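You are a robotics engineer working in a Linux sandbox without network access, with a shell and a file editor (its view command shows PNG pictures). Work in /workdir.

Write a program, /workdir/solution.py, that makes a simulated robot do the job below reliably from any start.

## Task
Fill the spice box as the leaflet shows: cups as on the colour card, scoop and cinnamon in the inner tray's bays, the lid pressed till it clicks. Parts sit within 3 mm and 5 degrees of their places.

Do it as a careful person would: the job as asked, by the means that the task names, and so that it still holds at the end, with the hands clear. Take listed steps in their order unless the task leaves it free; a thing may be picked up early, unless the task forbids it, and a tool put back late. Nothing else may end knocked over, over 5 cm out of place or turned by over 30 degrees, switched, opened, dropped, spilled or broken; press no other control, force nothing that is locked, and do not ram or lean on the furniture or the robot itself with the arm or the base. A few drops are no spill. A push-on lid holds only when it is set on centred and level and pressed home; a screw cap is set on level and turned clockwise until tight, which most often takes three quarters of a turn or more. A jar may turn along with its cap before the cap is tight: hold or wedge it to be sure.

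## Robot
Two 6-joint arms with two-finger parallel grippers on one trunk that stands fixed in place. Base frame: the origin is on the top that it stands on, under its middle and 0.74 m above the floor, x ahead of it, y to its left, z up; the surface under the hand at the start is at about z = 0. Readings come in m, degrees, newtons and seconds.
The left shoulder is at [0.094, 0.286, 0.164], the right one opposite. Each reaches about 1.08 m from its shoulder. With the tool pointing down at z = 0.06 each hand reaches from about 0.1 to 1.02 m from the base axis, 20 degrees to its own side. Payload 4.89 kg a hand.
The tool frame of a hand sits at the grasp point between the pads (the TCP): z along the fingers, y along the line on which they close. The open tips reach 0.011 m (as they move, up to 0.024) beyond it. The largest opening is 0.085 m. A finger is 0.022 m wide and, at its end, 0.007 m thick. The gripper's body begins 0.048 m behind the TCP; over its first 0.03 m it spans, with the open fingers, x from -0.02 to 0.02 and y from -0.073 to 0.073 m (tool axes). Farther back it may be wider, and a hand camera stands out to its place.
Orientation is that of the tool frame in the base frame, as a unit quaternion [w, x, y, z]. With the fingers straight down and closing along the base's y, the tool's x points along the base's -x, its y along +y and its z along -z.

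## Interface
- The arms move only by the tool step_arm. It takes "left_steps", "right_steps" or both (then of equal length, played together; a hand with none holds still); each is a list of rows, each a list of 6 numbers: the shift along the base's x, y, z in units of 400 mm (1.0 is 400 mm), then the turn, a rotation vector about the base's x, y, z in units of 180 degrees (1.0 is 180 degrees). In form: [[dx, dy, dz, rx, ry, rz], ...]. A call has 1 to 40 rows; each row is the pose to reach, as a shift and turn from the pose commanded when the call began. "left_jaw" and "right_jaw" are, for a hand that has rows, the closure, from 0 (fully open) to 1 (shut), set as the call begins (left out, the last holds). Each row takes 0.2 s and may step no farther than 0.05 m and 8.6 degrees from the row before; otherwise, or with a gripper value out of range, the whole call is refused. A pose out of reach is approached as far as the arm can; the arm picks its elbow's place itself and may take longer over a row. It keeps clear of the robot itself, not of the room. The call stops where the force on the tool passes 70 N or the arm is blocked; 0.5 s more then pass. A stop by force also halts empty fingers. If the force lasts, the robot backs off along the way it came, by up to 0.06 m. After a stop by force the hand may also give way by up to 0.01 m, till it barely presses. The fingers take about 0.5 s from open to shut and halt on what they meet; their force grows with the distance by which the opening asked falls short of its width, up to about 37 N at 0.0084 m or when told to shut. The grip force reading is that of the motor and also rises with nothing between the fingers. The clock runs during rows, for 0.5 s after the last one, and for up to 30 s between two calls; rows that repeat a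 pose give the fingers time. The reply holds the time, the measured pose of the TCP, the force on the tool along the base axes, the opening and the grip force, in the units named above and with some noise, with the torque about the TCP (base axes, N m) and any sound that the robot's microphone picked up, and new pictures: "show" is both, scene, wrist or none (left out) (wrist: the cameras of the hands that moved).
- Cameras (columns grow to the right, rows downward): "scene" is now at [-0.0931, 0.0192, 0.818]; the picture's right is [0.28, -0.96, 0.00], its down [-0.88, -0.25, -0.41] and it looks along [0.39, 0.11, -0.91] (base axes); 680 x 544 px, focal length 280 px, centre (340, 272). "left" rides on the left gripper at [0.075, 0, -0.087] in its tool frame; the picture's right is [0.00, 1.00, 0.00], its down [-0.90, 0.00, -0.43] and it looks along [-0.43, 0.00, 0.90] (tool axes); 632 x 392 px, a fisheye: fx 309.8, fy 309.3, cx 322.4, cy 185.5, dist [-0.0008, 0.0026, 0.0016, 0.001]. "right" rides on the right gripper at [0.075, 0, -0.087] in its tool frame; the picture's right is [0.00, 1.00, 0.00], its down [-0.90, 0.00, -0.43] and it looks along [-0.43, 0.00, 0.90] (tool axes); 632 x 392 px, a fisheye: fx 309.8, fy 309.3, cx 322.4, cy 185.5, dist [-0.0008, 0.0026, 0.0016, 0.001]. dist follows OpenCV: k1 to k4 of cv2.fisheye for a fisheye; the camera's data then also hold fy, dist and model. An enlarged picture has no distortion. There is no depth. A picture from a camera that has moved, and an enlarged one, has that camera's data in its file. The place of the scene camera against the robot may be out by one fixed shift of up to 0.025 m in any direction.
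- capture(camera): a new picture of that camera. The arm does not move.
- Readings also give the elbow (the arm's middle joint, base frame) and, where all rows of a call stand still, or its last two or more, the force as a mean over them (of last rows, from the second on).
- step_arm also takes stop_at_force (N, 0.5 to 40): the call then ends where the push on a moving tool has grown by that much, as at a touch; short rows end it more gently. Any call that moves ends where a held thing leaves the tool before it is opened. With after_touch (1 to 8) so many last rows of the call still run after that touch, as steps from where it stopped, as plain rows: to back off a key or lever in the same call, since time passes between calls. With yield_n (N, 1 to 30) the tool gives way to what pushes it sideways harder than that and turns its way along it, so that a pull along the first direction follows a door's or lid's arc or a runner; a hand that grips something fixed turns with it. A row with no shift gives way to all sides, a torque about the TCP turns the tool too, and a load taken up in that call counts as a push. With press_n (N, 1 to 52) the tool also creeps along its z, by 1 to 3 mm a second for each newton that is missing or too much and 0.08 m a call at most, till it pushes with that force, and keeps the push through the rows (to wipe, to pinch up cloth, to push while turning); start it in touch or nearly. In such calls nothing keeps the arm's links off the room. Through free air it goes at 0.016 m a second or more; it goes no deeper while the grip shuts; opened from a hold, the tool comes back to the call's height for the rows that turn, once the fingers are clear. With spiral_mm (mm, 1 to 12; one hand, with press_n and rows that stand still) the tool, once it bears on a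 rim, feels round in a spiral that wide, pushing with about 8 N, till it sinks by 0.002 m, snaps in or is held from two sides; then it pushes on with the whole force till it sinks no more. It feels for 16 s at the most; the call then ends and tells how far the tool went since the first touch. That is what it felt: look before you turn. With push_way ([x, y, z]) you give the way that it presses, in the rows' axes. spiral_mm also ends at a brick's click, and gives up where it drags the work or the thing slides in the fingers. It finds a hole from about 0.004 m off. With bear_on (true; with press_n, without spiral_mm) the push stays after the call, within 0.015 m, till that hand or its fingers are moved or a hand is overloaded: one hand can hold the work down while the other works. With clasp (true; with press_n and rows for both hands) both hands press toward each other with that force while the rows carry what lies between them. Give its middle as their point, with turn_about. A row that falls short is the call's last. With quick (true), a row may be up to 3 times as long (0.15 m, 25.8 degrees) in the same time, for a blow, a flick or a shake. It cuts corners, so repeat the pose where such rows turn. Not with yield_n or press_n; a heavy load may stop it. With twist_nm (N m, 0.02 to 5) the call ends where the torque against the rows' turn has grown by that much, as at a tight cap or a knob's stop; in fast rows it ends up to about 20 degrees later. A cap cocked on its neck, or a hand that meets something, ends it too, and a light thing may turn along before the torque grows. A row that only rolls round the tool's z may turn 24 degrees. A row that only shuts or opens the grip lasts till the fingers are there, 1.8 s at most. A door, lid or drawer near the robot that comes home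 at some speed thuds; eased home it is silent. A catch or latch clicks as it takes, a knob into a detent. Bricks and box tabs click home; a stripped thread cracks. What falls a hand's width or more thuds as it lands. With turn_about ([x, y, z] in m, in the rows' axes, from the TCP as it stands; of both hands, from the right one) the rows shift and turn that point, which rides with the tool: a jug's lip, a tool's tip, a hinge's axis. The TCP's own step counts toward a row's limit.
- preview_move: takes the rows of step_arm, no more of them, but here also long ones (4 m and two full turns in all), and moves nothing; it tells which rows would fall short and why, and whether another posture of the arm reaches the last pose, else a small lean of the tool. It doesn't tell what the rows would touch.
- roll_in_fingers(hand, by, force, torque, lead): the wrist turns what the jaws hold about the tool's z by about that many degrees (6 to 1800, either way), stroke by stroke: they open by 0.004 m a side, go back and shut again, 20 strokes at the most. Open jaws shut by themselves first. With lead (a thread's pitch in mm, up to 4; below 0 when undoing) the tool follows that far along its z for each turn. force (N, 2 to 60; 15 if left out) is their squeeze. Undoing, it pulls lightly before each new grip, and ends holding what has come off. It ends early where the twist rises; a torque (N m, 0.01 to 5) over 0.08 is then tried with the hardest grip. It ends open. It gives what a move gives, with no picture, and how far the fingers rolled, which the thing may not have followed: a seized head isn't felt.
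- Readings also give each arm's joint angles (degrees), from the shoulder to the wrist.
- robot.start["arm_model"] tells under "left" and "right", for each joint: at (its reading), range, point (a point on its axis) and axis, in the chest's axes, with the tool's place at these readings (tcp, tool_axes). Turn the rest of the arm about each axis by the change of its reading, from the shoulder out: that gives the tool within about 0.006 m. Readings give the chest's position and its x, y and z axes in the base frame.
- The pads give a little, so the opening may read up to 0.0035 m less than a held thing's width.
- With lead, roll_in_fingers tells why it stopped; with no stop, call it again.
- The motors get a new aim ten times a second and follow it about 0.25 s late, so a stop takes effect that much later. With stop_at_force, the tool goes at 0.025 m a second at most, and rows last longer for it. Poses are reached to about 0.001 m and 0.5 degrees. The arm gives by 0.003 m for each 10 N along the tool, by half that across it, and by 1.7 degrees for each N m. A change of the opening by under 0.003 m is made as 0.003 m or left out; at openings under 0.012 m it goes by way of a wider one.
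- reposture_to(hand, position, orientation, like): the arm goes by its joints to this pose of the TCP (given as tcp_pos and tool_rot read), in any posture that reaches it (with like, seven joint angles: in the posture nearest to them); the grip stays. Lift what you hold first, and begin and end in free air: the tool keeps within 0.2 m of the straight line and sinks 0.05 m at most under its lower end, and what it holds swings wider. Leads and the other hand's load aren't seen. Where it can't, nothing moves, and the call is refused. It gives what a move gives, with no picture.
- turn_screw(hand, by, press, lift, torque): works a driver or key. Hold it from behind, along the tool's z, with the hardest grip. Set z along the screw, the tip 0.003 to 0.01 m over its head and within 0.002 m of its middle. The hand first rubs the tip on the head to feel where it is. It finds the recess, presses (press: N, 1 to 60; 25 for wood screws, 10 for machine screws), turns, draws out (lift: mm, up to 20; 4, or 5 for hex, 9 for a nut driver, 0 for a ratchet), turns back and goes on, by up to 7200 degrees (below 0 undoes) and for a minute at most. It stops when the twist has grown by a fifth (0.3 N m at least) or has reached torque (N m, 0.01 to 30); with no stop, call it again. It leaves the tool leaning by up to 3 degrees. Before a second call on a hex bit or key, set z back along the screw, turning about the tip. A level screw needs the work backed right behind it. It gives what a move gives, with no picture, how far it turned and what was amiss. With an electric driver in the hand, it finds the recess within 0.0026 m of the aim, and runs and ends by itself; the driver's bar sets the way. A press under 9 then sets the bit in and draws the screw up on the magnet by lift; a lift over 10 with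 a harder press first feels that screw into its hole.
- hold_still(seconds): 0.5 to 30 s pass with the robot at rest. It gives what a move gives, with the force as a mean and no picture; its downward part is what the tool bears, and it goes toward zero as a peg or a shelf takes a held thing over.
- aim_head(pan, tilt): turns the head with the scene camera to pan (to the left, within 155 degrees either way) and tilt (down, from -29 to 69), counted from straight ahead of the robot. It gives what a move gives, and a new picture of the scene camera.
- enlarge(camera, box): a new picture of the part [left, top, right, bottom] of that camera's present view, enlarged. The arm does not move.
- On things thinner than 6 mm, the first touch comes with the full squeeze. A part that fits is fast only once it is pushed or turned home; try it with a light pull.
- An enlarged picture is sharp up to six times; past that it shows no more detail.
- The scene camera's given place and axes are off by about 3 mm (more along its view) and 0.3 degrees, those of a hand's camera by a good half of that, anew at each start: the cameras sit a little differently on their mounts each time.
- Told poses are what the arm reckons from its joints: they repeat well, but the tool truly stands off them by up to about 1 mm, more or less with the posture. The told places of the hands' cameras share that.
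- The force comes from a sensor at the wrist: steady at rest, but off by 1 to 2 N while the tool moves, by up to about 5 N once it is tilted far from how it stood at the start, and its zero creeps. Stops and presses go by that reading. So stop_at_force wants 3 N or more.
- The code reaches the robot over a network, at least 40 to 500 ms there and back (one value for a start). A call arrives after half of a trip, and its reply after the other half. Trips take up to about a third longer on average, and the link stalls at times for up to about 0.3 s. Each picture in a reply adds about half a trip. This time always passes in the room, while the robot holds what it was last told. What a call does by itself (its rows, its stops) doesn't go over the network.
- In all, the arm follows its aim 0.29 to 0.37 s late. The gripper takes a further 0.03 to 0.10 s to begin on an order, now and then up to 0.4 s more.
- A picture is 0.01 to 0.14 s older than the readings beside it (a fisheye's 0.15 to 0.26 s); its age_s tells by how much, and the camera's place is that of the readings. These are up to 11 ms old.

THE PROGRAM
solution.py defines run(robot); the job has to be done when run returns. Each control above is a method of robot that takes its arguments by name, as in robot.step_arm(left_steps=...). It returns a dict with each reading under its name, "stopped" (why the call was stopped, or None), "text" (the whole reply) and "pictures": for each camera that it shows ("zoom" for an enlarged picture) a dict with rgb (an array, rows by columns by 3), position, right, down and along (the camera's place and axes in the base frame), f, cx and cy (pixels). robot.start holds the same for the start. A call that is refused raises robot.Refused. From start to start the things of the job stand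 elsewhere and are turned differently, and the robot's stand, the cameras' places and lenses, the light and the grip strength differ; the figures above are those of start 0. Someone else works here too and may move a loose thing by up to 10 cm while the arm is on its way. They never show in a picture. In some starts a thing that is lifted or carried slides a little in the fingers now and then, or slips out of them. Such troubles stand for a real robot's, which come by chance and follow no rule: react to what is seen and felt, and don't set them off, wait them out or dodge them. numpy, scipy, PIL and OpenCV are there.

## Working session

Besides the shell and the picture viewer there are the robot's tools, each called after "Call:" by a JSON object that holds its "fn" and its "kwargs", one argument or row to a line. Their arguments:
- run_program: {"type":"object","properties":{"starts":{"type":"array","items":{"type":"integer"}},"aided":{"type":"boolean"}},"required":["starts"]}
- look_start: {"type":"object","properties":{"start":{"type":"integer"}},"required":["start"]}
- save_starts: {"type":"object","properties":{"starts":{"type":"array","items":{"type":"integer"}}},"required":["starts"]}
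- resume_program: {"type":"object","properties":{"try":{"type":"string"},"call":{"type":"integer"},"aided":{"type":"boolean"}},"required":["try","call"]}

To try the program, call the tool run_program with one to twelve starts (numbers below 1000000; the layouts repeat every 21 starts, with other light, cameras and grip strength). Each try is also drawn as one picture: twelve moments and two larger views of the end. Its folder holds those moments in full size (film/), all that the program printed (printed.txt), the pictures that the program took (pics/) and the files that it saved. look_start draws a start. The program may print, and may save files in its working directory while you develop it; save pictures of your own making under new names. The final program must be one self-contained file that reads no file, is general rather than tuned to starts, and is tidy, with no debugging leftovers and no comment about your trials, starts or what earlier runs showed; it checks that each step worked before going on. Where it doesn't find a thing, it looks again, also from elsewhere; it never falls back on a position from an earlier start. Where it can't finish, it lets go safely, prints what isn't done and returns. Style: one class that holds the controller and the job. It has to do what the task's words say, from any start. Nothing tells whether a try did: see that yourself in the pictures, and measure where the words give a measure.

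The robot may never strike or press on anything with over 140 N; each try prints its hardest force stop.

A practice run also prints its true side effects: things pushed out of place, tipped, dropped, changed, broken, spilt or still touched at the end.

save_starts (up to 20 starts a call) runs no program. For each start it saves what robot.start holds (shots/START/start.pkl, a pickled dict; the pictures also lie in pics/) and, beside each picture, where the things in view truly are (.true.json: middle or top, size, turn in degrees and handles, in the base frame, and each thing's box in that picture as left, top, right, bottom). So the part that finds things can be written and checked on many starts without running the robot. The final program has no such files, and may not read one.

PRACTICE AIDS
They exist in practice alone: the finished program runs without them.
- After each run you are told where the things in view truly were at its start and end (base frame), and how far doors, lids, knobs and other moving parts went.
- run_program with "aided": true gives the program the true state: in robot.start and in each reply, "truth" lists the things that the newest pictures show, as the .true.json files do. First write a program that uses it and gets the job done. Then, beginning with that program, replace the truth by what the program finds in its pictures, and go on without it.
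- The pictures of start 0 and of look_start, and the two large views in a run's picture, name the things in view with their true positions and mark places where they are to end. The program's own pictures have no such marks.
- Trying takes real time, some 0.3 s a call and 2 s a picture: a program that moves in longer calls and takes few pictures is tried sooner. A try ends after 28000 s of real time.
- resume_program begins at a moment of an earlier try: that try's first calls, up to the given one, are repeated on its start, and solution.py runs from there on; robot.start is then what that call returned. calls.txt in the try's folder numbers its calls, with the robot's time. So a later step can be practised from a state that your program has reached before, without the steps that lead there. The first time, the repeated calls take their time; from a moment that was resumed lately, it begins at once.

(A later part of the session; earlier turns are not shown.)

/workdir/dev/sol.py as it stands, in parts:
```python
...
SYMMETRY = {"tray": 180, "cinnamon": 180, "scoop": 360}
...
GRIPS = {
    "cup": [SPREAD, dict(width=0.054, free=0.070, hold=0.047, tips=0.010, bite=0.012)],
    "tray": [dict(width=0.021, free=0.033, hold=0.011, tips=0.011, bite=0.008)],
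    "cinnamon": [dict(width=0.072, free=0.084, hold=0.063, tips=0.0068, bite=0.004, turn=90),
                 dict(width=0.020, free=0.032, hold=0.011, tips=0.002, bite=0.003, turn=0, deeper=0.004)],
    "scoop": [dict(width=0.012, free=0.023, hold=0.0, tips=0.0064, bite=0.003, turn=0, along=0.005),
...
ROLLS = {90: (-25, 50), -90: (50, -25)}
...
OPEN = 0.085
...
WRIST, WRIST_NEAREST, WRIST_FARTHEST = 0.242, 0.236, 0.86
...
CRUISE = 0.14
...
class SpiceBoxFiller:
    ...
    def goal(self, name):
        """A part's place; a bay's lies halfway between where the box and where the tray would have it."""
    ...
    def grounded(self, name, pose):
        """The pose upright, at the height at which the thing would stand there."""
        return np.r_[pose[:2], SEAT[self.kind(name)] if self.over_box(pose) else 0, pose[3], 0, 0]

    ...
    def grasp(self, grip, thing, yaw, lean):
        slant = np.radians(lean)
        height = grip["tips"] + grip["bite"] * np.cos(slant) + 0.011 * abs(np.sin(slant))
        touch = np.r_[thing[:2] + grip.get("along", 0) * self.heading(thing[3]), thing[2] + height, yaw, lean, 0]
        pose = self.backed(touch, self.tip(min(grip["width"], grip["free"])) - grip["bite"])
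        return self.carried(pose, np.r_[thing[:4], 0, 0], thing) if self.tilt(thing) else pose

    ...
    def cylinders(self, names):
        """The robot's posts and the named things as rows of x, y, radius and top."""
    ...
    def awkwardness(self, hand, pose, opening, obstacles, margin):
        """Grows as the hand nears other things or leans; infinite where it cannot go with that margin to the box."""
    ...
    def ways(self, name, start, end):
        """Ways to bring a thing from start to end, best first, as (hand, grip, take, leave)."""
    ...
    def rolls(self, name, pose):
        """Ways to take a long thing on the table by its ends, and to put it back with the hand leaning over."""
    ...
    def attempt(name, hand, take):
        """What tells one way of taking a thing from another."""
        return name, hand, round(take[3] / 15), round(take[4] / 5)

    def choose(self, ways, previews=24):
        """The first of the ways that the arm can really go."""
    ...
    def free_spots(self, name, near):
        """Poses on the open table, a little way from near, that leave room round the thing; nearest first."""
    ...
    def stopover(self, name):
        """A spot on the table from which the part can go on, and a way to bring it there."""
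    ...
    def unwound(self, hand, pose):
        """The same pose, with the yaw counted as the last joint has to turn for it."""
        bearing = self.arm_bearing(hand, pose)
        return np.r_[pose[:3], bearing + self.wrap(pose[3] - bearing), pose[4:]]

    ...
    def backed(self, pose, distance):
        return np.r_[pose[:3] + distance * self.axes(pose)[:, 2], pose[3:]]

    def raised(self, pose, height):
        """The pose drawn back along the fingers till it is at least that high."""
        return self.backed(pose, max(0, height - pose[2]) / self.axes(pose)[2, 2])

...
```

```bash
cd /workdir; cat dev/hook.py dev/build.sh dev/drill2.py dev/drill3.py; ls runs | tail -30
```

```text
# ---- dev harness (logging only)
import pickle, sys, traceback
_N={'salt':'salt cup','cardamom':'cardamom cup','chilli':'chilli cup','turmeric':'turmeric cup','cumin':'cumin cup','coriander':'coriander cup','mustard':'mustard seed cup','tray':'inner tray','cinnamon':'cinnamon bundle','scoop':'spice scoop','lid':'spice box lid','box':'spice box'}
_LOG=open('log.txt','w'); _REC=[]
def _f(p): return '['+' '.join(['%.4f'%x for x in p[:3]]+['%.0f'%x for x in p[3:5]])+']'
class _Rob:
    def __init__(s,r,o): s._r=r; s._o=o; s.start=r.start; s.Refused=r.Refused; s.n=0
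    def __getattr__(s,k):
        def call(**a):
            s.n+=1
            try: r=getattr(s._r,k)(**a)
            except s.Refused as e: s._o.log('REFUSED',k,str(e)[:200]); raise
            for t in r.get('truth') or []:
                o=s._o.true.get(t['name']); mine=s._o.held==t['name']
                if o and not mine and (np.abs(np.subtract(o['centre'],t['centre'])).max()>.0045 or abs(o['tilt']-t['tilt'])>4): s._o.log('  JUMP',t['name'],o['centre'],o['yaw'],'->',t['centre'],t['yaw'],'tilt',t['tilt'])
                s._o.true[t['name']]=t
                if mine and not s._o.load: s._o.held=None
            if k in('capture','enlarge'): s._o.lasttruth=r.get('truth')
            if k=='preview_move' and 'every row' not in r['text']: s._o.log('  preview',r['text'][:130].replace('\n',' '))
            if k=='step_arm':
                h='left' if 'left_steps' in a else 'right'
                if r['stopped']: s._o.log('  STOP',r['stopped'][:75],r[h+'_tcp_pos'],r[h+'_force'],r[h+'_gripper_width'])
                if r.get('heard'): s._o.log('  HEARD',r['heard'])
            return r
        return call
class Dev(SpiceBoxFiller):
    def __init__(s,robot):
        s.true={t['name']:t for t in robot.start.get('truth') or []}; s.held=None; s.rec={}; s.data=[]; s.lasttruth=None
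        super().__init__(_Rob(robot,s))
    def log(s,*a): print('%4d %6.1f'%(s.robot.n,s.reply['time']),*a,file=_LOG,flush=True)
    def rel(s,p):
        h=s.pose(s.hand); return (s.axes([0,0,0,h[3],0,0]).T@(p[:3]-h[:3])*1e3)
    def trel(s,n):
        t=s.tpose(n); return np.r_[s.rel(t),t[4]] if t is not None else np.full(4,np.nan)
    def set_down(s,target,*a):
        l=s.load; n=l['name']; s.rec=dict(name=n,hand=s.hand,w=l['grip']['width'],target=target,yaw=l['hand'][3],seen=s.rel(l['thing']),held=s.trel(n),leave=s.carried(l['hand'],l['thing'],target),box=s.places['box'].copy(),tbox=s.tpose('box'))
        return super().set_down(target,*a)
    def set_opening(s,o):
        n=s.load and s.load['name']
        if n: s.rec.update(down=s.trel(n),at=s.pose(s.hand),F=s.reply[s.hand+'_force'])
        super().set_opening(o)
        if n: s.rec.update(open=s.trel(n))
    def tpose(s,n):
        t=s.true.get(_N[n]); return None if t is None else np.array([*t['centre'][:2],t['foot_top_z'][0],t['yaw'],t['tilt'],0])
    def err(s,n,p):
        t=s.tpose(n)
        if t is None: return ''
        d=(p-t)[:3]*1e3
        return 'err(%.1f %.1f %.1f%s%s)'%(*d,' %.1fdeg'%s.wrap(p[3]-t[3],SYMMETRY[n]) if n in SYMMETRY else '',' TILT %d'%t[4] if t[4]>1 else '')
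    def view_of(s,p):
        v=super().view_of(p); v['id']=len(s.data); fr=sys._getframe(2)
        while fr.f_code.co_name in('look','look_into_box','look_round','<listcomp>','sight'): fr=fr.f_back
        s.data.append(dict({k:x for k,x in v.items() if k not in('log','rgb')},png=cv2.imencode('.png',p['rgb'],[cv2.IMWRITE_PNG_COMPRESSION,1])[1],truth=s.lasttruth,tag=fr.f_code.co_name,hand=s.hand,n=s.robot.n,fits=[],load=s.load and dict(s.load),box=s.places.get('box',np.zeros(0)).copy(),wood=None)); return v
    def fit(s,v,n,g,sl=.3):
        p,q=super().fit(v,n,g,sl); fr=sys._getframe(1); fr=fr.f_back if fr.f_code.co_name=='measure' else fr; fr=fr.f_back if fr.f_code.co_name in('<listcomp>','follow') else fr; who=fr.f_code.co_name
        d=s.data[v['id']]; d['fits'].append((who,n,np.array(g),sl,p,q)); d['wood']=v['wood']
        if who!='calibrate' and not(who=='find' and v.get('model')=='fisheye') and not(who=='inspect' and q>.7 and np.abs(p-g)[:2].max()<.0004):
            s.log('  fit #%d'%v['id'],who,n,_f(p),'q %.2f'%q,'d(%.1f %.1f %.1f %.1f %.1f %.1f)'%(*(p-g)[:3]*1e3,*(p-g)[3:]),s.err(n,p))
        return p,q
    def roll_over(s,n,h,g,take,leave): s.log('ROLL',_f(take),_f(leave)); super().roll_over(n,h,g,take,leave)
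    def calibrate(s,h):
        super().calibrate(h); m=s.mount[s.hand]; s.log('calib',s.hand,(m[:3]*1e3).round(1),np.degrees(m[3:]).round(2),s.err('box',s.places['box']))
    def pick(s,n,grip,take):
        s.log('PICK',n,s.hand,'w',grip['width'],_f(take)); ok=super().pick(n,grip,take); s.held=_N[n] if ok else None; s.log('  picked',ok,'w',s.reply[s.hand+'_gripper_width'],'dz %.1f'%((s.pose(s.hand)[2]-take[2])*1e3)); return ok
    def place(s,leave,spot):
        s.log('  to',_f(leave),'spot' if spot is not None else ''); ok=super().place(leave,spot)
        if not ok: s.log('  PLACE FAILED')
        return ok
    def locate(s,n):
        s.log('LOCATE',n); super().locate(n); t=s.true.get(_N[n]); p=s.places[n]; s.log('  LOCATED',n,_f(p),'roll %.0f'%p[5],'UPTURNED' if n in s.upturned else 'askew' if s.askew(n) else '','true',t and (t['centre'],t['yaw'],t['tilt']))
    def settle(s,V,n,g,sh):
        r=super().settle(V,n,g,sh)
        if len(V)>1: s.multi.append(r)
        return r
    def find_fallen(s,V,n):
        s.multi=[]; super().find_fallen(V,n); m=sorted(s.multi,key=lambda r:-r[1])
        o=[r for r in m if np.linalg.norm((r[0]-m[0][0])[:3])>.008]
        s.log('  fallen',n,'views #%d'%(len(s.data)-1),len(m),*['q %.2f %s'%(r[1],_f(r[0])) for r in m[:1]+o[:1]],'found' if n in s.places else 'NOT FOUND')
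    def set_aside(s): s.log('SET ASIDE'); super().set_aside()
    def let_go(s):
        n=s.load['name']; s.log('  let go',_f(s.pose(s.hand)),'F',s.reply[s.hand+'_force'],'w',s.reply[s.hand+'_gripper_width']); super().let_go()
        r=s.rec; r.setdefault('name',n); r.update(end=s.tpose(n),tbox2=s.tpose('box')); _REC.append(r); s.rec={}
        if 'seen' in r: s.log('  rel seen',r['seen'].round(1),'held',r['held'].round(1),'down',r['down'].round(1),'open',r['open'].round(1),'track',((r['at']-r['leave'])[:3]*1e3).round(1))
    def inspect(s):
        super().inspect(); s.log('  inspect',' '.join('%s(%.1f %.1f%s)'%(n[:4],*(s.places[n]-s.goal(n))[:2]*1e3,' %.1fd'%s.wrap((s.places[n]-s.goal(n))[3],SYMMETRY[n]) if n in SYMMETRY else '') for n in s.contents() if not s.covered(n)))
    def move(s,h,st,pace=.04,**o):
        ok=super().move(h,st,pace,**o)
        if not ok and not s.reply['stopped']: s.log('  SHORT',_f(st[-1]),_f(s.pose(h)))
        return ok
    def score(s):
        b=s.tpose('box')
        if b is None: return ''
        out=[]
        for n in PARTS:
            t=s.tpose(n)
            if t is None: out.append(n+'?'); continue
            g=b[:2]+(RING_RADIUS*s.heading(CUPS[n]) if CUPS.get(n) is not None else [BAY_OFFSET*(1 if n=='cinnamon' else -1),0] if n in LONG else 0)
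            out.append('%.1f'%(np.hypot(*(t[:2]-g))*1e3)+('/%d'%s.wrap(t[3]+90,SYMMETRY[n]) if n in SYMMETRY else '')+('T%d'%t[4] if t[4]>1 else ''))
        return ' '.join(out)
def run(robot):
    d=Dev(robot)
    try: d.run()
    except Exception: traceback.print_exc(file=sys.stdout)
    pickle.dump(d.data,open('data.pkl','wb')); pickle.dump(_REC,open('rec.pkl','wb')); print('END',d.score(),{k[:4]:v for k,v in d.tries.items() if v>2})
cd /workdir; cat dev/sol.py dev/hook.py "$@" > solution.py; python -c "import ast;ast.parse(open('/workdir/solution.py').read())"

# ---- dev: rolls the upright scoop over and on, till it is upright again (twice)
_Dev=Dev
class Dev(_Dev):
    def run(s):
        res=[]; n='scoop'; s.survey(); s.calibrate('left'); s.calibrate('right')
        for c in [c for c in CUPS]: pass
        try:
            for k in range(9):
                if k in(0,): s.upturned.add(n)
                if n not in s.upturned: break
                if way:=s.choose(s.rolls(n,s.places[n])): s.roll_over(n,*way); a='R'
                else:
                    up=k==0; s.transfer(n); a='S'
                    if up: s.upturned.add(n)
                res.append('%s%d%s'%(a,s.true[_N[n]]['tilt'],'u' if n in s.upturned else ''))
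        except RuntimeError as e: res.append('FAIL %s'%e)
        print(' '.join(res)); s.withdraw()
    def score(s): return ''

_Dev=Dev
class Dev(_Dev):
    def run(s):
        n='scoop'; s.places={'box':np.array([2.,2,0,0,0,0])}; s.change_to('right'); s.travel('right',np.array([.35,-.25,.2,30,0,0])); g=GRIPS[n][1]
        for x in (.2,.3,.4):
            for y in (-.35,-.22,-.1):
                o=''
                for yaw in range(-180,180,20):
                    p=np.array([x,y,0,yaw-90,0,0]); E=[s.unwound('right',s.grasp(g,p,yaw,l)) for l in (-25,50)]; W=[s.backed(s.raised(e,CRUISE),WRIST) for e in E]
                    o+='r' if not all(s.in_reach('right',e) for e in E) else 'w' if not all(w[0]<.55 and w[1]>-.5 for w in W) else '1' if not s.can_visit('right',E[0]) else '2' if not s.can_visit('right',*E) else '#'
                print(x,y,o,'facing %.0f'%s.bearing(np.array([x,y])-s.base['right']))
    def score(s): return ''
026_start47
026_start49
026_start55
026_start57
026_start58
026_start59
027_start25
027_start42
027_start44
027_start45
027_start49
027_start55
027_start57
027_start58
028_start1008
028_start1009
028_start1010
028_start1011
028_start1012
028_start1013
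028_start1014
028_start1015
028_start1016
028_start1017
028_start1018
028_start1019
029_start1008
029_start1011
029_start1012
030_start1008
```

```bash
cd /workdir; sed -n 296,530p dev/sol.py
```

```text
        hand, lid = self.hand, self.places["lid"]
        knob = np.array([*lid[:2], SEAT["lid"] + BULK["lid"][1][2] + self.tip(0), self.pose(hand)[3], 0, 0])
        self.travel(hand, knob + 0.02 * UP, opening=0)
        early = self.lower(knob - 0.004 * UP) - 0.004
        if self.reply["stopped"] and early < 0.004:
            for force in (25, 38, 52):
                if not self.clicked:
                    self.step(hand, [[0] * 6] * 10, press_n=force)
        self.rise(hand, CRUISE + 0.03)
        if not self.clicked:
            self.locate("lid")
            self.transfer("lid")

    # ------------------------------------------------------------------ planning

    def grasp(self, grip, thing, yaw, lean):
        slant = np.radians(lean)
        height = grip["tips"] + grip["bite"] * np.cos(slant) + 0.011 * abs(np.sin(slant))
        touch = np.r_[thing[:2] + grip.get("along", 0) * self.heading(thing[3]), thing[2] + height, yaw, lean, 0]
        pose = self.backed(touch, self.tip(min(grip["width"], grip["free"])) - grip["bite"])
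        return self.carried(pose, np.r_[thing[:4], 0, 0], thing) if self.tilt(thing) else pose

    def hand_points(self, pose, opening):
        reach = self.tip(opening)
        corners = np.vstack([
            np.c_[np.where(FINGER_RISE < 0.03, 0.0115, 0.0135), opening / 2 + FINGER_THICKNESS, reach - FINGER_RISE],
            [[0.0115, opening / 2, reach], [0.02, opening / 2 + 0.014, reach - 0.039], [0.02, 0.073, -0.048],
             [0.02, 0.04, -0.048], [0.04, 0.03, -0.08], [0.045, 0.045, -0.15]]])
        points = np.vstack([corners * [x, y, 1] for x in (-1, 0, 1) for y in (-1, 1)]
                           + [EYE + [x, y, 0.015] for x in (-0.015, 0.025) for y in (-0.025, 0.025)])
        return points @ (self.axes(pose) @ DOWN).T + pose[:3]

    def cylinders(self, names):
        """The robot's posts and the named things as rows of x, y, radius and top."""
        rows = [[*base, 0.08, 0.25] for base in self.base.values()] + [[0, 0, 0.06, 1.0]]
        for name in names:
            pose = self.places[name]
            rows += [[*pose[:2] + along * self.heading(pose[3]), radius, pose[2] + height]
                     for along, radius, height in BULK[self.kind(name)]]
        return np.array(rows)

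    def awkwardness(self, hand, pose, opening, obstacles, margin):
        """Grows as the hand nears other things or leans; infinite where it cannot go with that margin to the box."""
        if not self.in_reach(hand, pose):
            return np.inf
        points = self.hand_points(pose, opening)
        beside = np.linalg.norm(points[:, None, :2] - obstacles[:, :2], axis=2) - obstacles[:, 2]
        gaps = np.maximum(beside, points[:, 2:] - obstacles[:, 3]).min(0)
        wall = np.abs(np.linalg.norm(points[:, :2] - self.places["box"][:2], axis=1) - BOX_RADIUS) - 0.001
        gaps = np.r_[gaps, np.maximum(wall, points[:, 2] - BOX_HEIGHT).min() - margin]
        if gaps.min() < 0.001:
            return np.inf
        twist = abs(self.wrap(pose[3] - self.bearing(pose[:2] - self.base[hand])))
        cramped = np.interp(self.apart(pose, self.base[hand]), [0.20, 0.26], [0.4, 0.03])
        return 30 * np.exp(-gaps / 0.006).sum() + 0.5 * self.tilt(pose) + cramped * twist

    def ways(self, name, start, end):
        """Ways to bring a thing from start to end, best first, as (hand, grip, take, leave)."""
        grips = GRIPS[self.kind(name)][:1 if end[2] > 0 or (name in CUPS and start[2] > 0) else 2]
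        found = []
        for hand in HANDS:
            if any(pose[2] == 0 and self.apart(pose, self.base[OTHER[hand]]) < 0.3 for pose in (start, end)):
                continue
            for rank, grip in enumerate(grips):
                for cost, take, leave in self.grasp_pairs(name, hand, grip, start, end):
                    cost += 30 * rank + 40 * (hand != self.hand) + 60 * self.balks.count(self.attempt(name, hand, take))
                    found.append((cost, (hand, grip, take, leave)))
        return [way for _, way in sorted(found, key=lambda entry: entry[0])]

    def grasp_pairs(self, name, hand, grip, start, end):
        """Yields the cost and the two hand poses of each hold that has room both at start and at end."""
        ignored = (name, "box", *(CUPS if grip is SPREAD else ()))
        obstacles = self.cylinders([other for other in self.places if other not in ignored])
        standing = obstacles[obstacles[:, 3] > start[2] + 0.006]
        opening = max(grip["free"], grip["width"])
        yaws = start[3] + grip["turn"] + np.array([0, 180]) if "turn" in grip else np.arange(-180, 180, 15)
        turns = np.arange(0, 360, SYMMETRY.get(name, 15)) + (end[3] - start[3] if name in SYMMETRY else 0)
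        for lean in [0] if grip is SPREAD else range(0, 41, 5):
            leaves = {}
            for yaw in yaws:
                take = self.unwound(hand, self.grasp(grip, start, yaw, lean))
                cost = self.awkwardness(hand, take, opening, standing, 0 if start[2] else 0.002)
                for turn in turns if cost < np.inf else ():
                    key = round(yaw + turn) % 360
                    if key not in leaves:
                        leave = self.unwound(hand, self.grasp(grip, end, yaw + turn, lean))
                        leaves[key] = leave, self.awkwardness(hand, leave, opening, obstacles, 0.002)
                    leave, more = leaves[key]
                    if more < np.inf:
                        yield cost + more + 0.03 * abs(leave[3] - take[3]), take, leave

    def rolls(self, name, pose):
        """Ways to take a long thing on the table by its ends, and to put it back with the hand leaning over."""
        grip, pose = GRIPS[name][1], self.grounded(name, pose)
        obstacles = self.cylinders([other for other in self.places if other not in (name, "box")])
        found = []
        for hand in HANDS:
            for turn, leans in ROLLS.items():
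                take, leave = (self.unwound(hand, self.grasp(grip, pose, pose[3] + turn, lean)) for lean in leans)
                cost = sum(self.awkwardness(hand, end, OPEN, obstacles, 0.002) for end in (take, leave))
                if cost < np.inf and all(self.over_table(self.backed(end, WRIST)) for end in (take, leave)):
                    cost += 40 * (hand != self.hand) + 60 * self.balks.count(self.attempt(name, hand, take))
                    found.append((cost, (hand, grip, take, leave)))
        return [way for _, way in sorted(found, key=lambda entry: entry[0])]

    @staticmethod
    def over_table(pose):
        """Whether the place is clear of the card and the leaflet at the back, and of the wall at the side."""
        return pose[0] < 0.52 and pose[1] > -0.55

    @staticmethod
    def attempt(name, hand, take):
        """What tells one way of taking a thing from another."""
        return name, hand, round(take[3] / 15), round(take[4] / 5)

    def choose(self, ways, previews=24):
        """The first of the ways that the arm can really go."""
        refused = set()
        for hand, grip, take, leave in ways:
            if len(refused) >= previews:
                break
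            if (hand, *take) in refused or (hand, *leave) in refused:
                continue
            self.change_to(hand)
            if not self.can_visit(hand, take):
                refused.add((hand, *take))
            elif not self.can_visit(hand, take, leave):
                refused.add((hand, *leave))
            else:
                return hand, grip, take, leave
        return None

    def free_spots(self, name, near):
        """Poses on the open table, a little way from near, that leave room round the thing; nearest first."""
        obstacles = self.cylinders([other for other in self.places if other != name])
        size = max(abs(along) + radius for along, radius, _ in BULK[self.kind(name)])
        spots = np.mgrid[0.08:0.47 - size:0.02, -0.44:0.62:0.02].reshape(2, -1).T
        room = np.linalg.norm(spots[:, None] - obstacles[:, :2], axis=2) - obstacles[:, 2] - size
        spots = spots[(room.min(1) > 0.025) & (room[:, :2].min(1) > 0.18 - size)]
        poses = [np.array([*spot, 0, near[3], 0, 0]) for spot in spots if self.apart(spot, near) > 0.06]
        return sorted(poses, key=lambda pose: self.apart(pose, near))

    def stopover(self, name):
        """A spot on the table from which the part can go on, and a way to bring it there."""
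        start, chances = self.places[name], 8
        for spot in self.free_spots(name, start):
            spot[3] += 45 * (chances % 3 - 1) * (name in SYMMETRY)
            if self.rolls(name, spot) if name in self.upturned else self.ways(name, spot, self.goal(name)):
                way = self.choose(self.ways(name, start, spot))
                if way is not None:
                    return spot, way
                chances -= 1
                if not chances:
                    break
        raise RuntimeError(f"no hand can get at the {name}")

    # ------------------------------------------------------------------ looking

    def survey(self, near=None):
        """Looks over the table, first from high up and then from closer, till every thing is found."""
        points = LOOKOUTS if near is None else sorted(LOOKOUTS, key=lambda point: self.apart(point, near))
        for distance, shift in ((0.38, (0, 0)), (0.27, (-0.06, 0.06)), (0.27, (0.07, -0.07))):
            for point in points:
                missing = [name for name in THINGS if name not in self.places]
                if not missing:
                    return
                view = self.look(HANDS[point[1] < 0], np.array([*np.add(point, shift), 0]), distance)
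                for name in missing if view else ():
                    self.find(view, name)
        missing = [name for name in THINGS if name not in self.places]
        if missing:
            raise RuntimeError(f"the {' and the '.join(missing)} cannot be found")

    def locate(self, name):
        """Finds a thing anew: where it was last, and failing that anywhere."""
        contents = self.contents() if name == "box" else []
        last = self.places.pop(name)
        self.upturned.discard(name)
        if name in (*COVERS, *LONG):
            views = self.look_round(last)
            self.find_fallen(views, name)
            if name == "scoop" and name not in self.places:
                self.upturned.add(name)
                self.find_fallen(views, name)
        elif view := self.look(self.hand, last[:3] + [0, 0, 0.03], 0.25):
            self.find(view, name)
        self.survey(last)
        for part in contents:
            self.places[part][:2] += self.places["box"][:2] - last[:2]
        if name == "scoop":
            self.check_face(name)

    def check_face(self, name):
        """Notes from a close look whether the scoop's open bowl faces up."""
        pose = self.places[name]
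        view = self.look(self.hand, pose[:3], 0.22)
        self.upturned.discard(name)
        if not view or self.measure(self.closer(view, name, pose), name, pose, 0.7) is None:
            self.upturned.add(name)

    def contents(self):
        return [part for part in PARTS if self.in_box(part)]

    def note(self, name, pose):
        """Sets a thing's pose; what it holds goes with it."""
        for part in self.contents():
            if name in ("box", HOLDERS.get(self.kind(part))):
                self.places[part][:2] += pose[:2] - self.places[name][:2]
        self.places[name] = pose

    def follow(self, view, name):
        """Measures a thing where it was last seen; tells whether it is still there."""
        seen = self.measure(view, name, self.places[name], 0.45)
        if seen is not None:
            self.note(name, seen)
        return seen is not None

    def inspect(self):
        """Measures the box and all that shows in it."""
        view = self.look_into_box()
        for name in [name for name in ["box", *self.contents()] if not self.covered(name)]:
            if not (view and self.follow(view, name)):
                self.locate(name)
                view = self.look_into_box()

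    def calibrate(self, hand):
        """Finds how the camera truly sits on the hand, from the empty box's rim seen from three sides."""
        for _ in range(3):
            self.change_to(hand)
            box = self.places["box"]
            facing = self.bearing(box[:2] - self.base[hand])
            views = [self.look_into_box(facing + turn + np.array([0, -20, 20, -40, 40])) for turn in (-100, 100, 0)]
            views = [view for view in views if view]
            start = np.r_[np.zeros(6), box[:2]]
            state, slack = start.copy(), np.array([0.002, 0.002, 0.004] + [0.003] * 3 + [0.05] * 2)
```

```bash
cd /workdir; sed -n 530,750p dev/sol.py
```

```text
            state, slack = start.copy(), np.array([0.002, 0.002, 0.004] + [0.003] * 3 + [0.05] * 2)
            for reach in (0.009, 0.005, 0.002, 0.0015) if len(views) > 1 else ():
                terms = []
                for view in views:
                    view = self.remounted(view, state[:6])
                    points, planes, misses, strength = self.trace(view, "box", np.r_[state[6:], box[2:]], reach)
                    swing = np.cross(planes, points - view["position"])
                    terms.append(np.c_[-planes @ view["tool"], swing @ view["tool"], planes[:, :2], misses, strength])
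                terms = np.vstack(terms)
                state += self.solve(terms[:, :8], terms[:, 8], terms[:, 9], state - start, slack, reach)
            box = np.r_[state[6:], box[2:]]
            fits = [self.measure(self.remounted(view, state[:6]), "box", box) for view in views]
            if len(views) > 1 and all(seen is not None and np.abs(seen - box)[:2].max() < 0.0015 for seen in fits):
                self.mount[hand] = state[:6]
                self.note("box", box)
                return
            self.locate("box")
        raise RuntimeError("the box cannot be measured")

    def look_round(self, place):
        points = [place[:2], *(place[:2] + 0.09 * self.heading(np.array([0, 120, 240])))]
        return [view for point in points if (view := self.look(self.hand, np.r_[point, 0.04], 0.27))]

    def look_into_box(self, yaws=None):
        view = self.look(self.hand, self.places["box"][:3] + [0, 0, BOX_HEIGHT], 0.23, yaws)
        return view and self.closer(view, "box", self.places["box"])

    def look(self, hand, point, distance, yaws=None):
        """A picture with the point in the free part of the hand camera's view, or None."""
        self.change_to(hand)
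        facing, posts, poses = self.bearing(point[:2] - self.base[hand]), self.cylinders([]), []
        for lean in (10, 19, 27, 35, 43):
            for yaw in facing + np.arange(-90, 91, 30) if yaws is None else yaws:
                pose = np.array([0, 0, 0, yaw, lean, 0.0])
                pose[:3] = point - self.axes(pose) @ DOWN @ (EYE + distance * SIGHT)
                room = np.linalg.norm(self.hand_points(pose, OPEN)[:, None, :2] - posts[:, :2], axis=2) - posts[:, 2]
                if self.in_reach(hand, pose) and room.min() > 0.03:
                    poses.append((abs(lean - 19) + 0.1 * abs(yaw - (facing if yaws is None else yaws[0])), pose))
        for _, pose in sorted(poses, key=lambda entry: entry[0])[:14]:
            if self.can_visit(hand, pose):
                self.rise(hand)
                if self.travel(hand, pose, opening=OPEN):
                    return self.picture()
        return None

    def picture(self):
        self.reply = self.robot.hold_still(seconds=0.5)
        view = self.view_of(self.robot.capture(camera=self.hand)["pictures"][self.hand])
        grid = self.plane(view["position"], 0.3, 0, 0.005)
        tints = self.sample(view, grid)[self.visible(view, grid)] @ TINT
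        warm = tints[(tints[:, 0] > 0.12) & (tints[:, 0] < 0.5)]
        view["wood"] = np.median(warm if len(warm) else tints, 0)
        return view

    def closer(self, view, name, pose):
        """An enlarged picture of the thing."""
        pixels = self.project(view, self.outline(view, name, pose)[0])
        size = view["log"].shape[1::-1]
        half = min(0.55 * np.ptp(pixels, axis=0).max() + 12, min(size) / 2)
        middle = np.clip((pixels.min(0) + pixels.max(0)) / 2, half, np.subtract(size, half))
        box = [int(edge) for edge in (*(middle - half), *(middle + half))]
        return self.view_of(self.robot.enlarge(camera=self.hand, box=box)["pictures"]["zoom"]) | {"wood": view["wood"]}

    def view_of(self, picture):
        pose = self.pose(self.hand)
        view = dict(picture, log=np.log(picture["rgb"].astype(np.float32) + 12),
                    axes=np.array([picture["right"], picture["down"], picture["along"]]).T,
                    tcp=pose[:3], tool=self.axes(pose) @ DOWN, opening=self.opening(),
                    height_slack=0.0007 if self.hand in self.mount else 0.003)
        return self.remounted(view, self.mount.get(self.hand, np.zeros(6)))

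    @staticmethod
    def remounted(view, mount):
        return dict(view, position=view["position"] + view["tool"] @ mount[:3],
                    axes=Rotation.from_rotvec(view["tool"] @ mount[3:]).as_matrix() @ view["axes"])

    # ------------------------------------------------------------------ reading pictures

    def build_shapes(self):
        """For each thing: the mix of log colours that falls across its edges, the edges, and a patch of its colour.

        An edge is cut across at many points.  Each cut has five corners: x, y, z and the edge's normal.
        """
        def cuts(points, normals, profile):
            out, z = np.array(profile + profile[-1:] * (5 - len(profile))).T
            return np.array([np.c_[point + out[:, None] * normal, z, [normal] * 5]
                             for point, normal in zip(points, normals)])

        def circle(radius, *heights, side=1, count=48, x=0.0, gap=0):
            out = self.heading(np.linspace(gap, 360 - gap, 2 * count + 1)[1::2])
            return cuts(out * radius + [x, 0], out * side, [(0, z) for z in heights])

        def lines(x, y, length, apart, normal, profile, side=1):
            marks = np.linspace(-0.5, 0.5, max(3, int(length / 0.004)))[:, None] * length * self.heading(normal + 90)
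            return np.vstack([cuts(marks + [x, y] + out * apart / 2, [out * side] * len(marks), profile)
                              for out in self.heading(np.array([normal, normal + 180]))])

        bays = [lines(0, y, length - 0.009, apart + side * 0.0036, normal, [(0, 0.008)], side)
                for y in (-BAY_OFFSET, BAY_OFFSET) for side in (-1, 1)
                for length, apart, normal in ((0.087, 0.037, 90), (0.037, 0.087, 0))]
        sticks = [(0.0094, 0.0026), (0.010, 0.005), (0.0094, 0.0074), (0.0042, 0.0165), (0.003, 0.0177)]
        handle = lines(0.0135, 0, 0.040, 0.011, 90, [(0, 0.0125), (0, 0.006)])
        shapes = {
            "box": ((-1, 0, 1), [circle(0.0918, BOX_HEIGHT, count=120)]),
            "cup": ((0, 0, 0.8), [circle(0.0277, 0.038), circle(0.0259, 0.038, side=-1)]),
            "salt": ((0, 0, 1.2), [circle(0.0275, 0.038), circle(0.0257, 0.038, 0.024, side=-1)]),
            "tray": ((1, 0, -0.5), [circle(0.0877, 0.010, count=72), circle(0.0825, 0.010, side=-1, count=72), *bays]),
            "cinnamon": ((1.6, -1.6, 0), [lines(0, 0, 0.066, 0, 90, sticks),
                                          lines(0, 0, 0.012, 0.072, 0, [(0, 0.003), (0, 0.010)]),
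                                          lines(0, 0, 0.005, 0.003, 0, [(0, 0.0185)], side=-1)]),
            "scoop": ((0.3, 1.3, -1), [handle, lines(0, 0, 0.004, 0.073, 0, [(0, 0.010), (0, 0.006)])[:3],
                                       circle(0.0135, 0.014, count=16, x=-0.0235, gap=40),
                                       circle(0.0113, 0.014, side=-1, count=16, x=-0.0235)]),
            "any scoop": ((0.3, 1.3, -1), [handle, lines(0, 0, 0.004, 0.0725, 0, [(0, 0.011), (0, 0.006)])]),
            "lid": ((-0.6, 0, 1.2), [circle(0.0945, 0.016, 0.001, count=90), circle(0.0704, 0.016, side=-1, count=72)]),
        }
        patches = {"cup": np.vstack([circle(radius, 0.034, count=16) for radius in (0.008, 0.016)]),
                   "cinnamon": lines(0, 0, 0.055, 0.006, 90, [(0, 0.015)]),
                   **dict.fromkeys(("scoop", "any scoop"), lines(0.0135, 0, 0.032, 0.004, 90, [(0, 0.012)]))}
        return {name: dict(mix=np.float32(mix), edges=np.vstack(edges), patch=patches.get(self.kind(name)))
                for name in (*THINGS, "any scoop") for mix, edges in [shapes.get(name, shapes["cup"])]}

    def shape(self, name):
        """A scoop that may not be face up is known only by what looks alike from all sides: its handle and its ends."""
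        return self.shapes["any scoop" if name in self.upturned else name]

    @staticmethod
    def plane(centre, half, height, cell):
        marks = np.arange(-half, half, cell)
        return np.stack(np.broadcast_arrays(centre[0] + marks[:, None], centre[1] + marks, height), -1)

    @staticmethod
    def project(view, points):
        x, y, z = np.moveaxis((points - view["position"]) @ view["axes"], -1, 0)
        if view.get("model") == "fisheye":
            off = np.hypot(x, y) + 1e-9
            angle = np.arctan2(off, z)
            scale = angle * np.polyval([*view["dist"][::-1], 1], angle ** 2) / off
        else:
            scale = 1 / np.maximum(z, 1e-3)
        return np.stack([view["cx"] + view["f"] * x * scale, view["cy"] + view.get("fy", view["f"]) * y * scale], -1)

    def sample(self, view, points):
        pixels = (self.project(view, points) - 0.5).astype(np.float32)
        return cv2.remap(view["log"], pixels[..., 0], pixels[..., 1], cv2.INTER_LINEAR, borderMode=cv2.BORDER_REPLICATE)

    def visible(self, view, points):
        """Which points lie in the picture and not behind the box's wall or the hand's own fingers."""
        middle = np.array(view["log"].shape[1::-1]) / 2
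        rays = points - view["position"]
        seen = (np.abs(self.project(view, points) - middle) < middle - 3).all(-1)
        seen &= rays @ view["axes"][:, 2] > 0.55 * np.linalg.norm(rays, axis=-1)
        if "box" in self.places:
            level = points + rays * np.maximum(BOX_HEIGHT - 0.004 - points[..., 2:], 0) / rays[..., 2:]
            radii = np.linalg.norm(np.stack([points, level])[..., :2] - self.places["box"][:2], axis=-1)
            seen &= np.equal(*(radii < 0.089))
        eye, rays = (view["position"] - view["tcp"]) @ view["tool"], rays @ view["tool"]
        for x in (0.013, 0, -0.013):
            share = (x - eye[0]) / np.minimum(rays[..., 0], -1e-6)
            beside = np.abs(eye[1] + share * rays[..., 1]) - view["opening"] / 2
            rise = self.tip(view["opening"]) - eye[2] - share * rays[..., 2]
            thickness = np.interp(rise, FINGER_RISE, FINGER_THICKNESS)
            finger = (rise > -0.002) & (beside > -0.003) & (beside < thickness + 0.003)
            seen &= ~((share < 1) & (finger | (rise > 0.052)))
        return seen

    def colour_fits(self, view, name, pose):
        """Whether the colour there is the thing's, and nearer to that than to what it might be taken for."""
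        if name not in COLOURS:
            return True
        points = self.shape(name)["patch"][:, 0, :3] @ self.axes(pose).T + pose[:3]
        tints = self.sample(view, points[None])[0][self.visible(view, points)] @ TINT - view["wood"]
        if len(tints) < len(points) / 3:
            return False
        misses = {other: np.linalg.norm((np.median(tints, 0) - COLOURS[other]) / TINT_SCATTER)
                  for other in (CUPS if name in CUPS else (name, "table"))}
        return misses[name] <= min(2.5, *misses.values())

    def candidates(self, view, name, floor):
        """Likely poses of a thing at the height floor: where the picture's edges run along its outline."""
        edges = self.shape(name)["edges"][:, 1]
        grid = self.plane(view["position"], 0.85 * view["position"][2], floor + np.median(edges[:, 2]), CELL / 2)
        tints = cv2.GaussianBlur(self.sample(view, grid), (0, 0), 1) @ TINT / TINT_SCATTER
        rows, columns = np.gradient(tints, axis=(0, 1))
        *grain, strength = (cv2.GaussianBlur(image.sum(-1), (0, 0), 1)[::2, ::2]
                            for image in (rows ** 2 - columns ** 2, 2 * rows * columns, rows ** 2 + columns ** 2))
        grid = grid[::2, ::2]
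        seen = self.visible(view, grid).astype(np.float32)
        grain *= seen / (strength + 0.01)
        size = int(np.hypot(*edges[:, :2].T).max() / CELL) + 4
        best, yaws = np.full(seen.shape, -1.0), np.zeros(seen.shape)
        for yaw in range(0, SYMMETRY.get(name, 1), 6):
            cells = edges[:, :2] @ self.axes([0, 0, 0, yaw, 0, 0])[:2, :2].T / CELL
            blobs = np.exp(-(np.arange(-size, size + 1) - cells[..., None]) ** 2 / 1.5)
            doubled = self.heading(2 * (yaw + self.bearing(edges[:, 3:].T)))
            stencil = np.float32([(blobs[:, 0].T * share) @ blobs[:, 1] for share in doubled.T])
            weight = np.hypot(*stencil)
            across, along, shown = (cv2.filter2D(image, -1, kernel, borderType=cv2.BORDER_CONSTANT)
                                    for image, kernel in zip((*grain, seen), (*stencil, weight)))
            score = (across + along) / np.maximum(shown, 0.7 * weight.sum())
            yaws[score > best] = yaw
            best = np.maximum(best, score)
        peaks = zip(*np.nonzero((best == ndimage.maximum_filter(best, 21)) & (best > 0.3)))
        strongest = sorted(peaks, key=lambda peak: -best[peak])[:15]
        return [np.array([*grid[peak][:2], floor, yaws[peak], 0, 0]) for peak in strongest]

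    def find(self, view, name):
        """Searches a picture for a thing, and notes its place once an enlarged picture bears it out."""
        for guess in self.candidates(view, name, 0):
            guess = self.measure(view, name, self.grounded(name, guess), 0.4, 0.8)
            if guess is not None and self.colour_fits(view, name, guess):
                close = self.closer(view, name, guess)
                pose = self.measure(close, name, guess, 0.6, 0.8)
                if pose is not None and self.colour_fits(close, name, pose):
                    self.places[name] = pose
                    return

    def find_fallen(self, views, name):
        """Searches pictures from several sides for a thing that may lie at any height or tilt, and notes its place."""
        tilts = [(0, 0), *(22 * self.heading(np.arange(0, 360, 180 if name in LONG else 45)))]
        for view in views if len(views) > 1 else ():
```

```bash
cd /workdir; cp dev/sol.py dev/sol_v6.py; python - <<'E'
s=open('dev/sol.py').read()
old=s[s.index("    def rolls(self, name, pose):"):s.index("    @staticmethod\n    def attempt(")]
new='''    def rolls(self, name, pose):
        """Ways to take a long thing on the table by its ends, and to put it back with the hand leaning over."""
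        hand, grip, pose = self.hand, GRIPS[name][1], self.grounded(name, pose)
        obstacles = self.cylinders([other for other in self.places if other not in (name, "box")])
        found = []
        for turn, leans in ROLLS.items():
            take, leave = (self.unwound(hand, self.grasp(grip, pose, pose[3] + turn, lean)) for lean in leans)
            cost = sum(self.awkwardness(hand, end, OPEN, obstacles, 0.002) for end in (take, leave))
            if cost < np.inf and self.over_table(take) and self.over_table(leave):
                found.append((cost + 60 * self.balks.count(self.attempt(name, hand, take)), (hand, grip, take, leave)))
        return [way for _, way in sorted(found, key=lambda entry: entry[0])]

    def over_table(self, pose):
        """Whether a leaning hand's wrist keeps clear of the card and leaflet at the back, and of the side wall."""
        wrist = self.backed(self.raised(pose, CRUISE), WRIST)
        return wrist[0] < 0.55 and wrist[1] > -0.50

'''
s=s.replace(old,new)
old=s[s.index("    def stopover(self, name):"):s.index("    # ------------------------------------------------------------------ looking")]
new='''    def stopover(self, name):
        """A spot on the table from which the part can go on, and a way to bring it there."""
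        start, chances = self.places[name], 8
        for count, spot in enumerate(self.free_spots(name, start)):
            if name in self.upturned:
                spot[3] += 70 * count
                onward = self.choose(self.rolls(name, spot))
            else:
                spot[3] += 45 * (chances % 3 - 1) * (name in SYMMETRY)
                onward = self.ways(name, spot, self.goal(name))
            if onward:
                way = self.choose(self.ways(name, start, spot))
                if way is not None:
                    return spot, way
                chances -= 1
                if not chances:
                    break
        raise RuntimeError(f"no hand can get at the {name}")

'''
s=s.replace(old,new)
open('dev/sol.py','w').write(s)
E
sh dev/build.sh dev/drill2.py; awk 'length>120' dev/sol.py
```

```text
(no output)
```

Call:
{"fn": "run_program", "kwargs": {
  "starts": [1008,1011,1012,1014,1017,1019],
  "aided": true
}}

```text
start 1008: the program ran to its end; ended at 433 s after 240 calls; force stops 0; side effects: none; picture: runs/031_start1008/film.png
truly, at the start (base frame, m): spice box middle [0.273, 0.119, 0.037], turned -95.0 degrees; salt cup middle [0.455, 0.379, 0.019], turned 13.0 degrees; turmeric cup middle [0.44, 0.511, 0.019], turned 155.0 degrees; chilli cup middle [0.466, 0.179, 0.019], turned -10.0 degrees; cardamom cup middle [0.294, 0.419, 0.019], turned -36.0 degrees; mustard seed cup middle [0.466, 0.278, 0.019], turned 59.0 degrees; coriander cup middle [0.251, 0.31, 0.019], turned -68.0 degrees; cumin cup middle [0.111, 0.28, 0.019], turned 176.0 degrees; inner tray middle [0.175, -0.142, 0.014], turned 11.0 degrees; spice scoop middle [0.479, -0.249, 0.007], turned 157.0 degrees; cinnamon bundle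 middle [0.424, -0.153, 0.009], turned -165.0 degrees; spice box lid middle [0.473, 0.01, 0.02], turned -90.0 degrees; spice box leaflet middle [0.662, 0.347, 0.133], turned -89.0 degrees; colour card middle [0.682, -0.035, 0.124], turned -90.0 degrees
truly, at the end (base frame, m): spice box middle [0.273, 0.119, 0.037], turned -95.0 degrees; salt cup middle [0.455, 0.379, 0.019], turned 13.0 degrees; turmeric cup middle [0.44, 0.511, 0.019], turned 155.0 degrees; chilli cup middle [0.466, 0.179, 0.019], turned -10.0 degrees; cardamom cup middle [0.294, 0.419, 0.019], turned -36.0 degrees; mustard seed cup middle [0.466, 0.278, 0.019], turned 59.0 degrees; coriander cup middle [0.251, 0.31, 0.019], turned -68.0 degrees; cumin cup middle [0.111, 0.28, 0.019], turned 176.0 degrees; inner tray middle [0.175, -0.142, 0.014], turned 11.0 degrees; spice scoop middle [0.418, -0.29, 0.007], turned 160.0 degrees; cinnamon bundle middle [0.424, -0.153, 0.009], turned -165.0 degrees; spice box lid middle [0.473, 0.01, 0.02], turned -90.0 degrees
S0u R72u R179u R0
END  {}

start 1011: the program ran to its end; ended at 337 s after 235 calls; force stops 0; side effects: none; picture: runs/031_start1011/film.png
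truly, at the start (base frame, m): spice box middle [0.286, 0.109, 0.037], turned -88.0 degrees; salt cup middle [0.372, 0.453, 0.019], turned 177.0 degrees; turmeric cup middle [0.218, 0.413, 0.019], turned 118.0 degrees; chilli cup middle [0.478, 0.461, 0.019], turned 154.0 degrees; cardamom cup middle [0.475, 0.188, 0.019], turned 65.0 degrees; mustard seed cup middle [0.442, 0.328, 0.019], turned -73.0 degrees; coriander cup middle [0.242, 0.309, 0.019], turned 54.0 degrees; cumin cup middle [0.126, 0.27, 0.019], turned -46.0 degrees; inner tray middle [0.167, -0.106, 0.014], turned -85.0 degrees; spice scoop middle [0.093, -0.267, 0.007], turned 4.0 degrees; cinnamon bundle middle [0.374, -0.291, 0.009], turned -83.0 degrees; spice box lid middle [0.455, -0.119, 0.02], turned -91.0 degrees; spice box leaflet middle [0.649, 0.342, 0.133], turned -92.0 degrees; colour card middle [0.682, -0.085, 0.124], turned -90.0 degrees
truly, at the end (base frame, m): spice box middle [0.286, 0.109, 0.037], turned -88.0 degrees; salt cup middle [0.372, 0.453, 0.019], turned 177.0 degrees; turmeric cup middle [0.218, 0.413, 0.019], turned 118.0 degrees; chilli cup middle [0.478, 0.461, 0.019], turned 154.0 degrees; cardamom cup middle [0.475, 0.188, 0.019], turned 65.0 degrees; mustard seed cup middle [0.442, 0.328, 0.019], turned -73.0 degrees; coriander cup middle [0.242, 0.309, 0.019], turned 54.0 degrees; cumin cup middle [0.126, 0.27, 0.019], turned -46.0 degrees; inner tray middle [0.167, -0.106, 0.014], turned -85.0 degrees; spice scoop middle [0.28, -0.25, 0.007], turned -152.0 degrees; cinnamon bundle middle [0.374, -0.291, 0.009], turned -83.0 degrees; spice box lid middle [0.455, -0.119, 0.02], turned -91.0 degrees
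S0u R72u R179u R0
END  {}

start 1012: the program ran to its end; ended at 388 s after 278 calls; force stops 0; side effects: none; picture: runs/031_start1012/film.png
truly, at the start (base frame, m): spice box middle [0.298, 0.1, 0.037], turned -90.0 degrees; salt cup middle [0.294, 0.276, 0.019], turned 70.0 degrees; turmeric cup middle [0.257, 0.591, 0.019], turned -16.0 degrees; chilli cup middle [0.421, 0.422, 0.019], turned -140.0 degrees; cardamom cup middle [0.445, 0.283, 0.019], turned -105.0 degrees; mustard seed cup middle [0.31, 0.434, 0.019], turned -102.0 degrees; coriander cup middle [0.196, 0.332, 0.019], turned 116.0 degrees; cumin cup middle [0.143, 0.199, 0.019], turned 125.0 degrees; inner tray middle [0.206, -0.146, 0.014], turned 175.0 degrees; spice scoop middle [0.251, -0.312, 0.007], turned 100.0 degrees; cinnamon bundle middle [0.515, -0.26, 0.009], turned -24.0 degrees; spice box lid middle [0.447, -0.089, 0.02], turned -94.0 degrees; colour card middle [0.682, -0.085, 0.124], turned -90.0 degrees; spice box leaflet middle [0.644, 0.299, 0.133], turned -85.0 degrees
truly, at the end (base frame, m): spice box middle [0.298, 0.1, 0.037], turned -90.0 degrees; salt cup middle [0.294, 0.276, 0.019], turned 70.0 degrees; turmeric cup middle [0.257, 0.591, 0.019], turned -16.0 degrees; chilli cup middle [0.421, 0.422, 0.019], turned -140.0 degrees; cardamom cup middle [0.445, 0.283, 0.019], turned -105.0 degrees; mustard seed cup middle [0.31, 0.434, 0.019], turned -102.0 degrees; coriander cup middle [0.196, 0.332, 0.019], turned 116.0 degrees; cumin cup middle [0.143, 0.199, 0.019], turned 125.0 degrees; inner tray middle [0.206, -0.146, 0.014], turned 175.0 degrees; spice scoop middle [0.316, -0.329, 0.007], turned 15.0 degrees; cinnamon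 bundle middle [0.515, -0.26, 0.009], turned -24.0 degrees; spice box lid middle [0.447, -0.089, 0.02], turned -94.0 degrees
S0u R72u R179u R72u R0
END  {}

start 1014: the program ran to its end; ended at 455 s after 260 calls; force stops 0; side effects: none; picture: runs/031_start1014/film.png
truly, at the start (base frame, m): spice box middle [0.273, -0.001, 0.037], turned -93.0 degrees; salt cup middle [0.453, 0.292, 0.019], turned 112.0 degrees; turmeric cup middle [0.361, 0.268, 0.019], turned -160.0 degrees; chilli cup middle [0.244, 0.205, 0.019], turned -100.0 degrees; cardamom cup middle [0.484, 0.372, 0.019], turned -1.0 degrees; mustard seed cup middle [0.399, 0.411, 0.019], turned 0.0 degrees; coriander cup middle [0.265, 0.305, 0.019], turned -87.0 degrees; cumin cup middle [0.451, 0.143, 0.019], turned 43.0 degrees; inner tray middle [0.206, -0.224, 0.014], turned 89.0 degrees; spice scoop middle [0.235, -0.348, 0.007], turned 3.0 degrees; cinnamon bundle middle [0.481, -0.385, 0.009], turned 13.0 degrees; spice box lid middle [0.473, -0.14, 0.02], turned -90.0 degrees; spice box leaflet middle [0.655, 0.204, 0.133], turned -88.0 degrees; colour card middle [0.682, -0.185, 0.124], turned -90.0 degrees
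truly, at the end (base frame, m): spice box middle [0.273, -0.001, 0.037], turned -93.0 degrees; salt cup middle [0.453, 0.292, 0.019], turned 112.0 degrees; turmeric cup middle [0.361, 0.268, 0.019], turned -160.0 degrees; chilli cup middle [0.244, 0.205, 0.019], turned -100.0 degrees; cardamom cup middle [0.484, 0.372, 0.019], turned -1.0 degrees; mustard seed cup middle [0.399, 0.411, 0.019], turned 0.0 degrees; coriander cup middle [0.265, 0.305, 0.019], turned -87.0 degrees; cumin cup middle [0.451, 0.143, 0.019], turned 43.0 degrees; inner tray middle [0.206, -0.224, 0.014], turned 89.0 degrees; spice scoop middle [0.373, -0.284, 0.007], turned 19.0 degrees; cinnamon bundle middle [0.481, -0.385, 0.009], turned 13.0 degrees; spice box lid middle [0.473, -0.14, 0.02], turned -90.0 degrees; colour card middle [0.682, -0.185, 0.124], turned -90.0 degrees
S0u R72u R72u R179u R0
END  {}

start 1017: the program ran to its end; ended at 219 s after 162 calls; force stops 0; side effects: none; picture: runs/031_start1017/film.png
truly, at the start (base frame, m): spice box middle [0.226, 0.012, 0.037], turned -102.0 degrees; salt cup middle [0.407, 0.093, 0.019], turned 133.0 degrees; turmeric cup middle [0.173, 0.363, 0.019], turned 62.0 degrees; chilli cup middle [0.097, 0.238, 0.019], turned -8.0 degrees; cardamom cup middle [0.312, 0.187, 0.019], turned 176.0 degrees; mustard seed cup middle [0.28, 0.446, 0.019], turned 65.0 degrees; coriander cup middle [0.382, 0.497, 0.019], turned -134.0 degrees; cumin cup middle [0.223, 0.217, 0.019], turned -69.0 degrees; inner tray middle [0.072, -0.239, 0.014], turned -149.0 degrees; spice scoop middle [0.278, -0.46, 0.007], turned 96.0 degrees; cinnamon bundle middle [0.399, -0.391, 0.009], turned 29.0 degrees; spice box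 lid middle [0.423, -0.14, 0.02], turned -90.0 degrees; colour card middle [0.632, -0.185, 0.124], turned -90.0 degrees; spice box leaflet middle [0.606, 0.244, 0.133], turned -89.0 degrees
truly, at the end (base frame, m): spice box middle [0.226, 0.012, 0.037], turned -102.0 degrees; salt cup middle [0.407, 0.093, 0.019], turned 133.0 degrees; turmeric cup middle [0.173, 0.363, 0.019], turned 62.0 degrees; chilli cup middle [0.097, 0.238, 0.019], turned -8.0 degrees; cardamom cup middle [0.312, 0.187, 0.019], turned 176.0 degrees; mustard seed cup middle [0.28, 0.446, 0.019], turned 65.0 degrees; coriander cup middle [0.382, 0.497, 0.019], turned -134.0 degrees; cumin cup middle [0.223, 0.217, 0.019], turned -69.0 degrees; inner tray middle [0.072, -0.239, 0.014], turned -149.0 degrees; spice scoop middle [0.361, -0.322, 0.007], turned 16.0 degrees; cinnamon bundle middle [0.399, -0.391, 0.009], turned 29.0 degrees; spice box lid middle [0.423, -0.14, 0.02], turned -90.0 degrees; colour card middle [0.632, -0.185, 0.124], turned -90.0 degrees
S0u R0
END  {}

start 1019: the program ran to its end; ended at 599 s after 326 calls; force stops 0; side effects: none; picture: runs/031_start1019/film.png
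truly, at the start (base frame, m): spice box middle [0.298, 0.1, 0.037], turned -90.0 degrees; salt cup middle [0.082, 0.116, 0.019], turned 159.0 degrees; turmeric cup middle [0.206, 0.41, 0.019], turned -106.0 degrees; chilli cup middle [0.38, 0.398, 0.019], turned 104.0 degrees; cardamom cup middle [0.481, 0.392, 0.019], turned 171.0 degrees; mustard seed cup middle [0.441, 0.5, 0.019], turned -95.0 degrees; coriander cup middle [0.073, 0.221, 0.019], turned 88.0 degrees; cumin cup middle [0.412, 0.272, 0.019], turned -127.0 degrees; inner tray middle [0.222, -0.14, 0.014], turned -79.0 degrees; spice scoop middle [0.173, -0.319, 0.007], turned -178.0 degrees; cinnamon bundle middle [0.322, -0.296, 0.009], turned -3.0 degrees; spice box lid middle [0.473, -0.04, 0.02], turned -90.0 degrees; spice box leaflet middle [0.661, 0.362, 0.133], turned -86.0 degrees; colour card middle [0.682, -0.085, 0.124], turned -90.0 degrees
truly, at the end (base frame, m): spice box middle [0.298, 0.1, 0.037], turned -90.0 degrees; salt cup middle [0.082, 0.116, 0.019], turned 159.0 degrees; turmeric cup middle [0.206, 0.41, 0.019], turned -106.0 degrees; chilli cup middle [0.38, 0.398, 0.019], turned 104.0 degrees; cardamom cup middle [0.481, 0.392, 0.019], turned 171.0 degrees; mustard seed cup middle [0.441, 0.5, 0.019], turned -95.0 degrees; coriander cup middle [0.073, 0.221, 0.019], turned 88.0 degrees; cumin cup middle [0.412, 0.272, 0.019], turned -127.0 degrees; inner tray middle [0.222, -0.14, 0.014], turned -79.0 degrees; spice scoop middle [0.396, -0.356, 0.007], turned -150.0 degrees; cinnamon bundle middle [0.322, -0.296, 0.009], turned -3.0 degrees; spice box lid middle [0.473, -0.04, 0.02], turned -90.0 degrees
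S0u R72u R179u S179u R72u R0
END  {}
```

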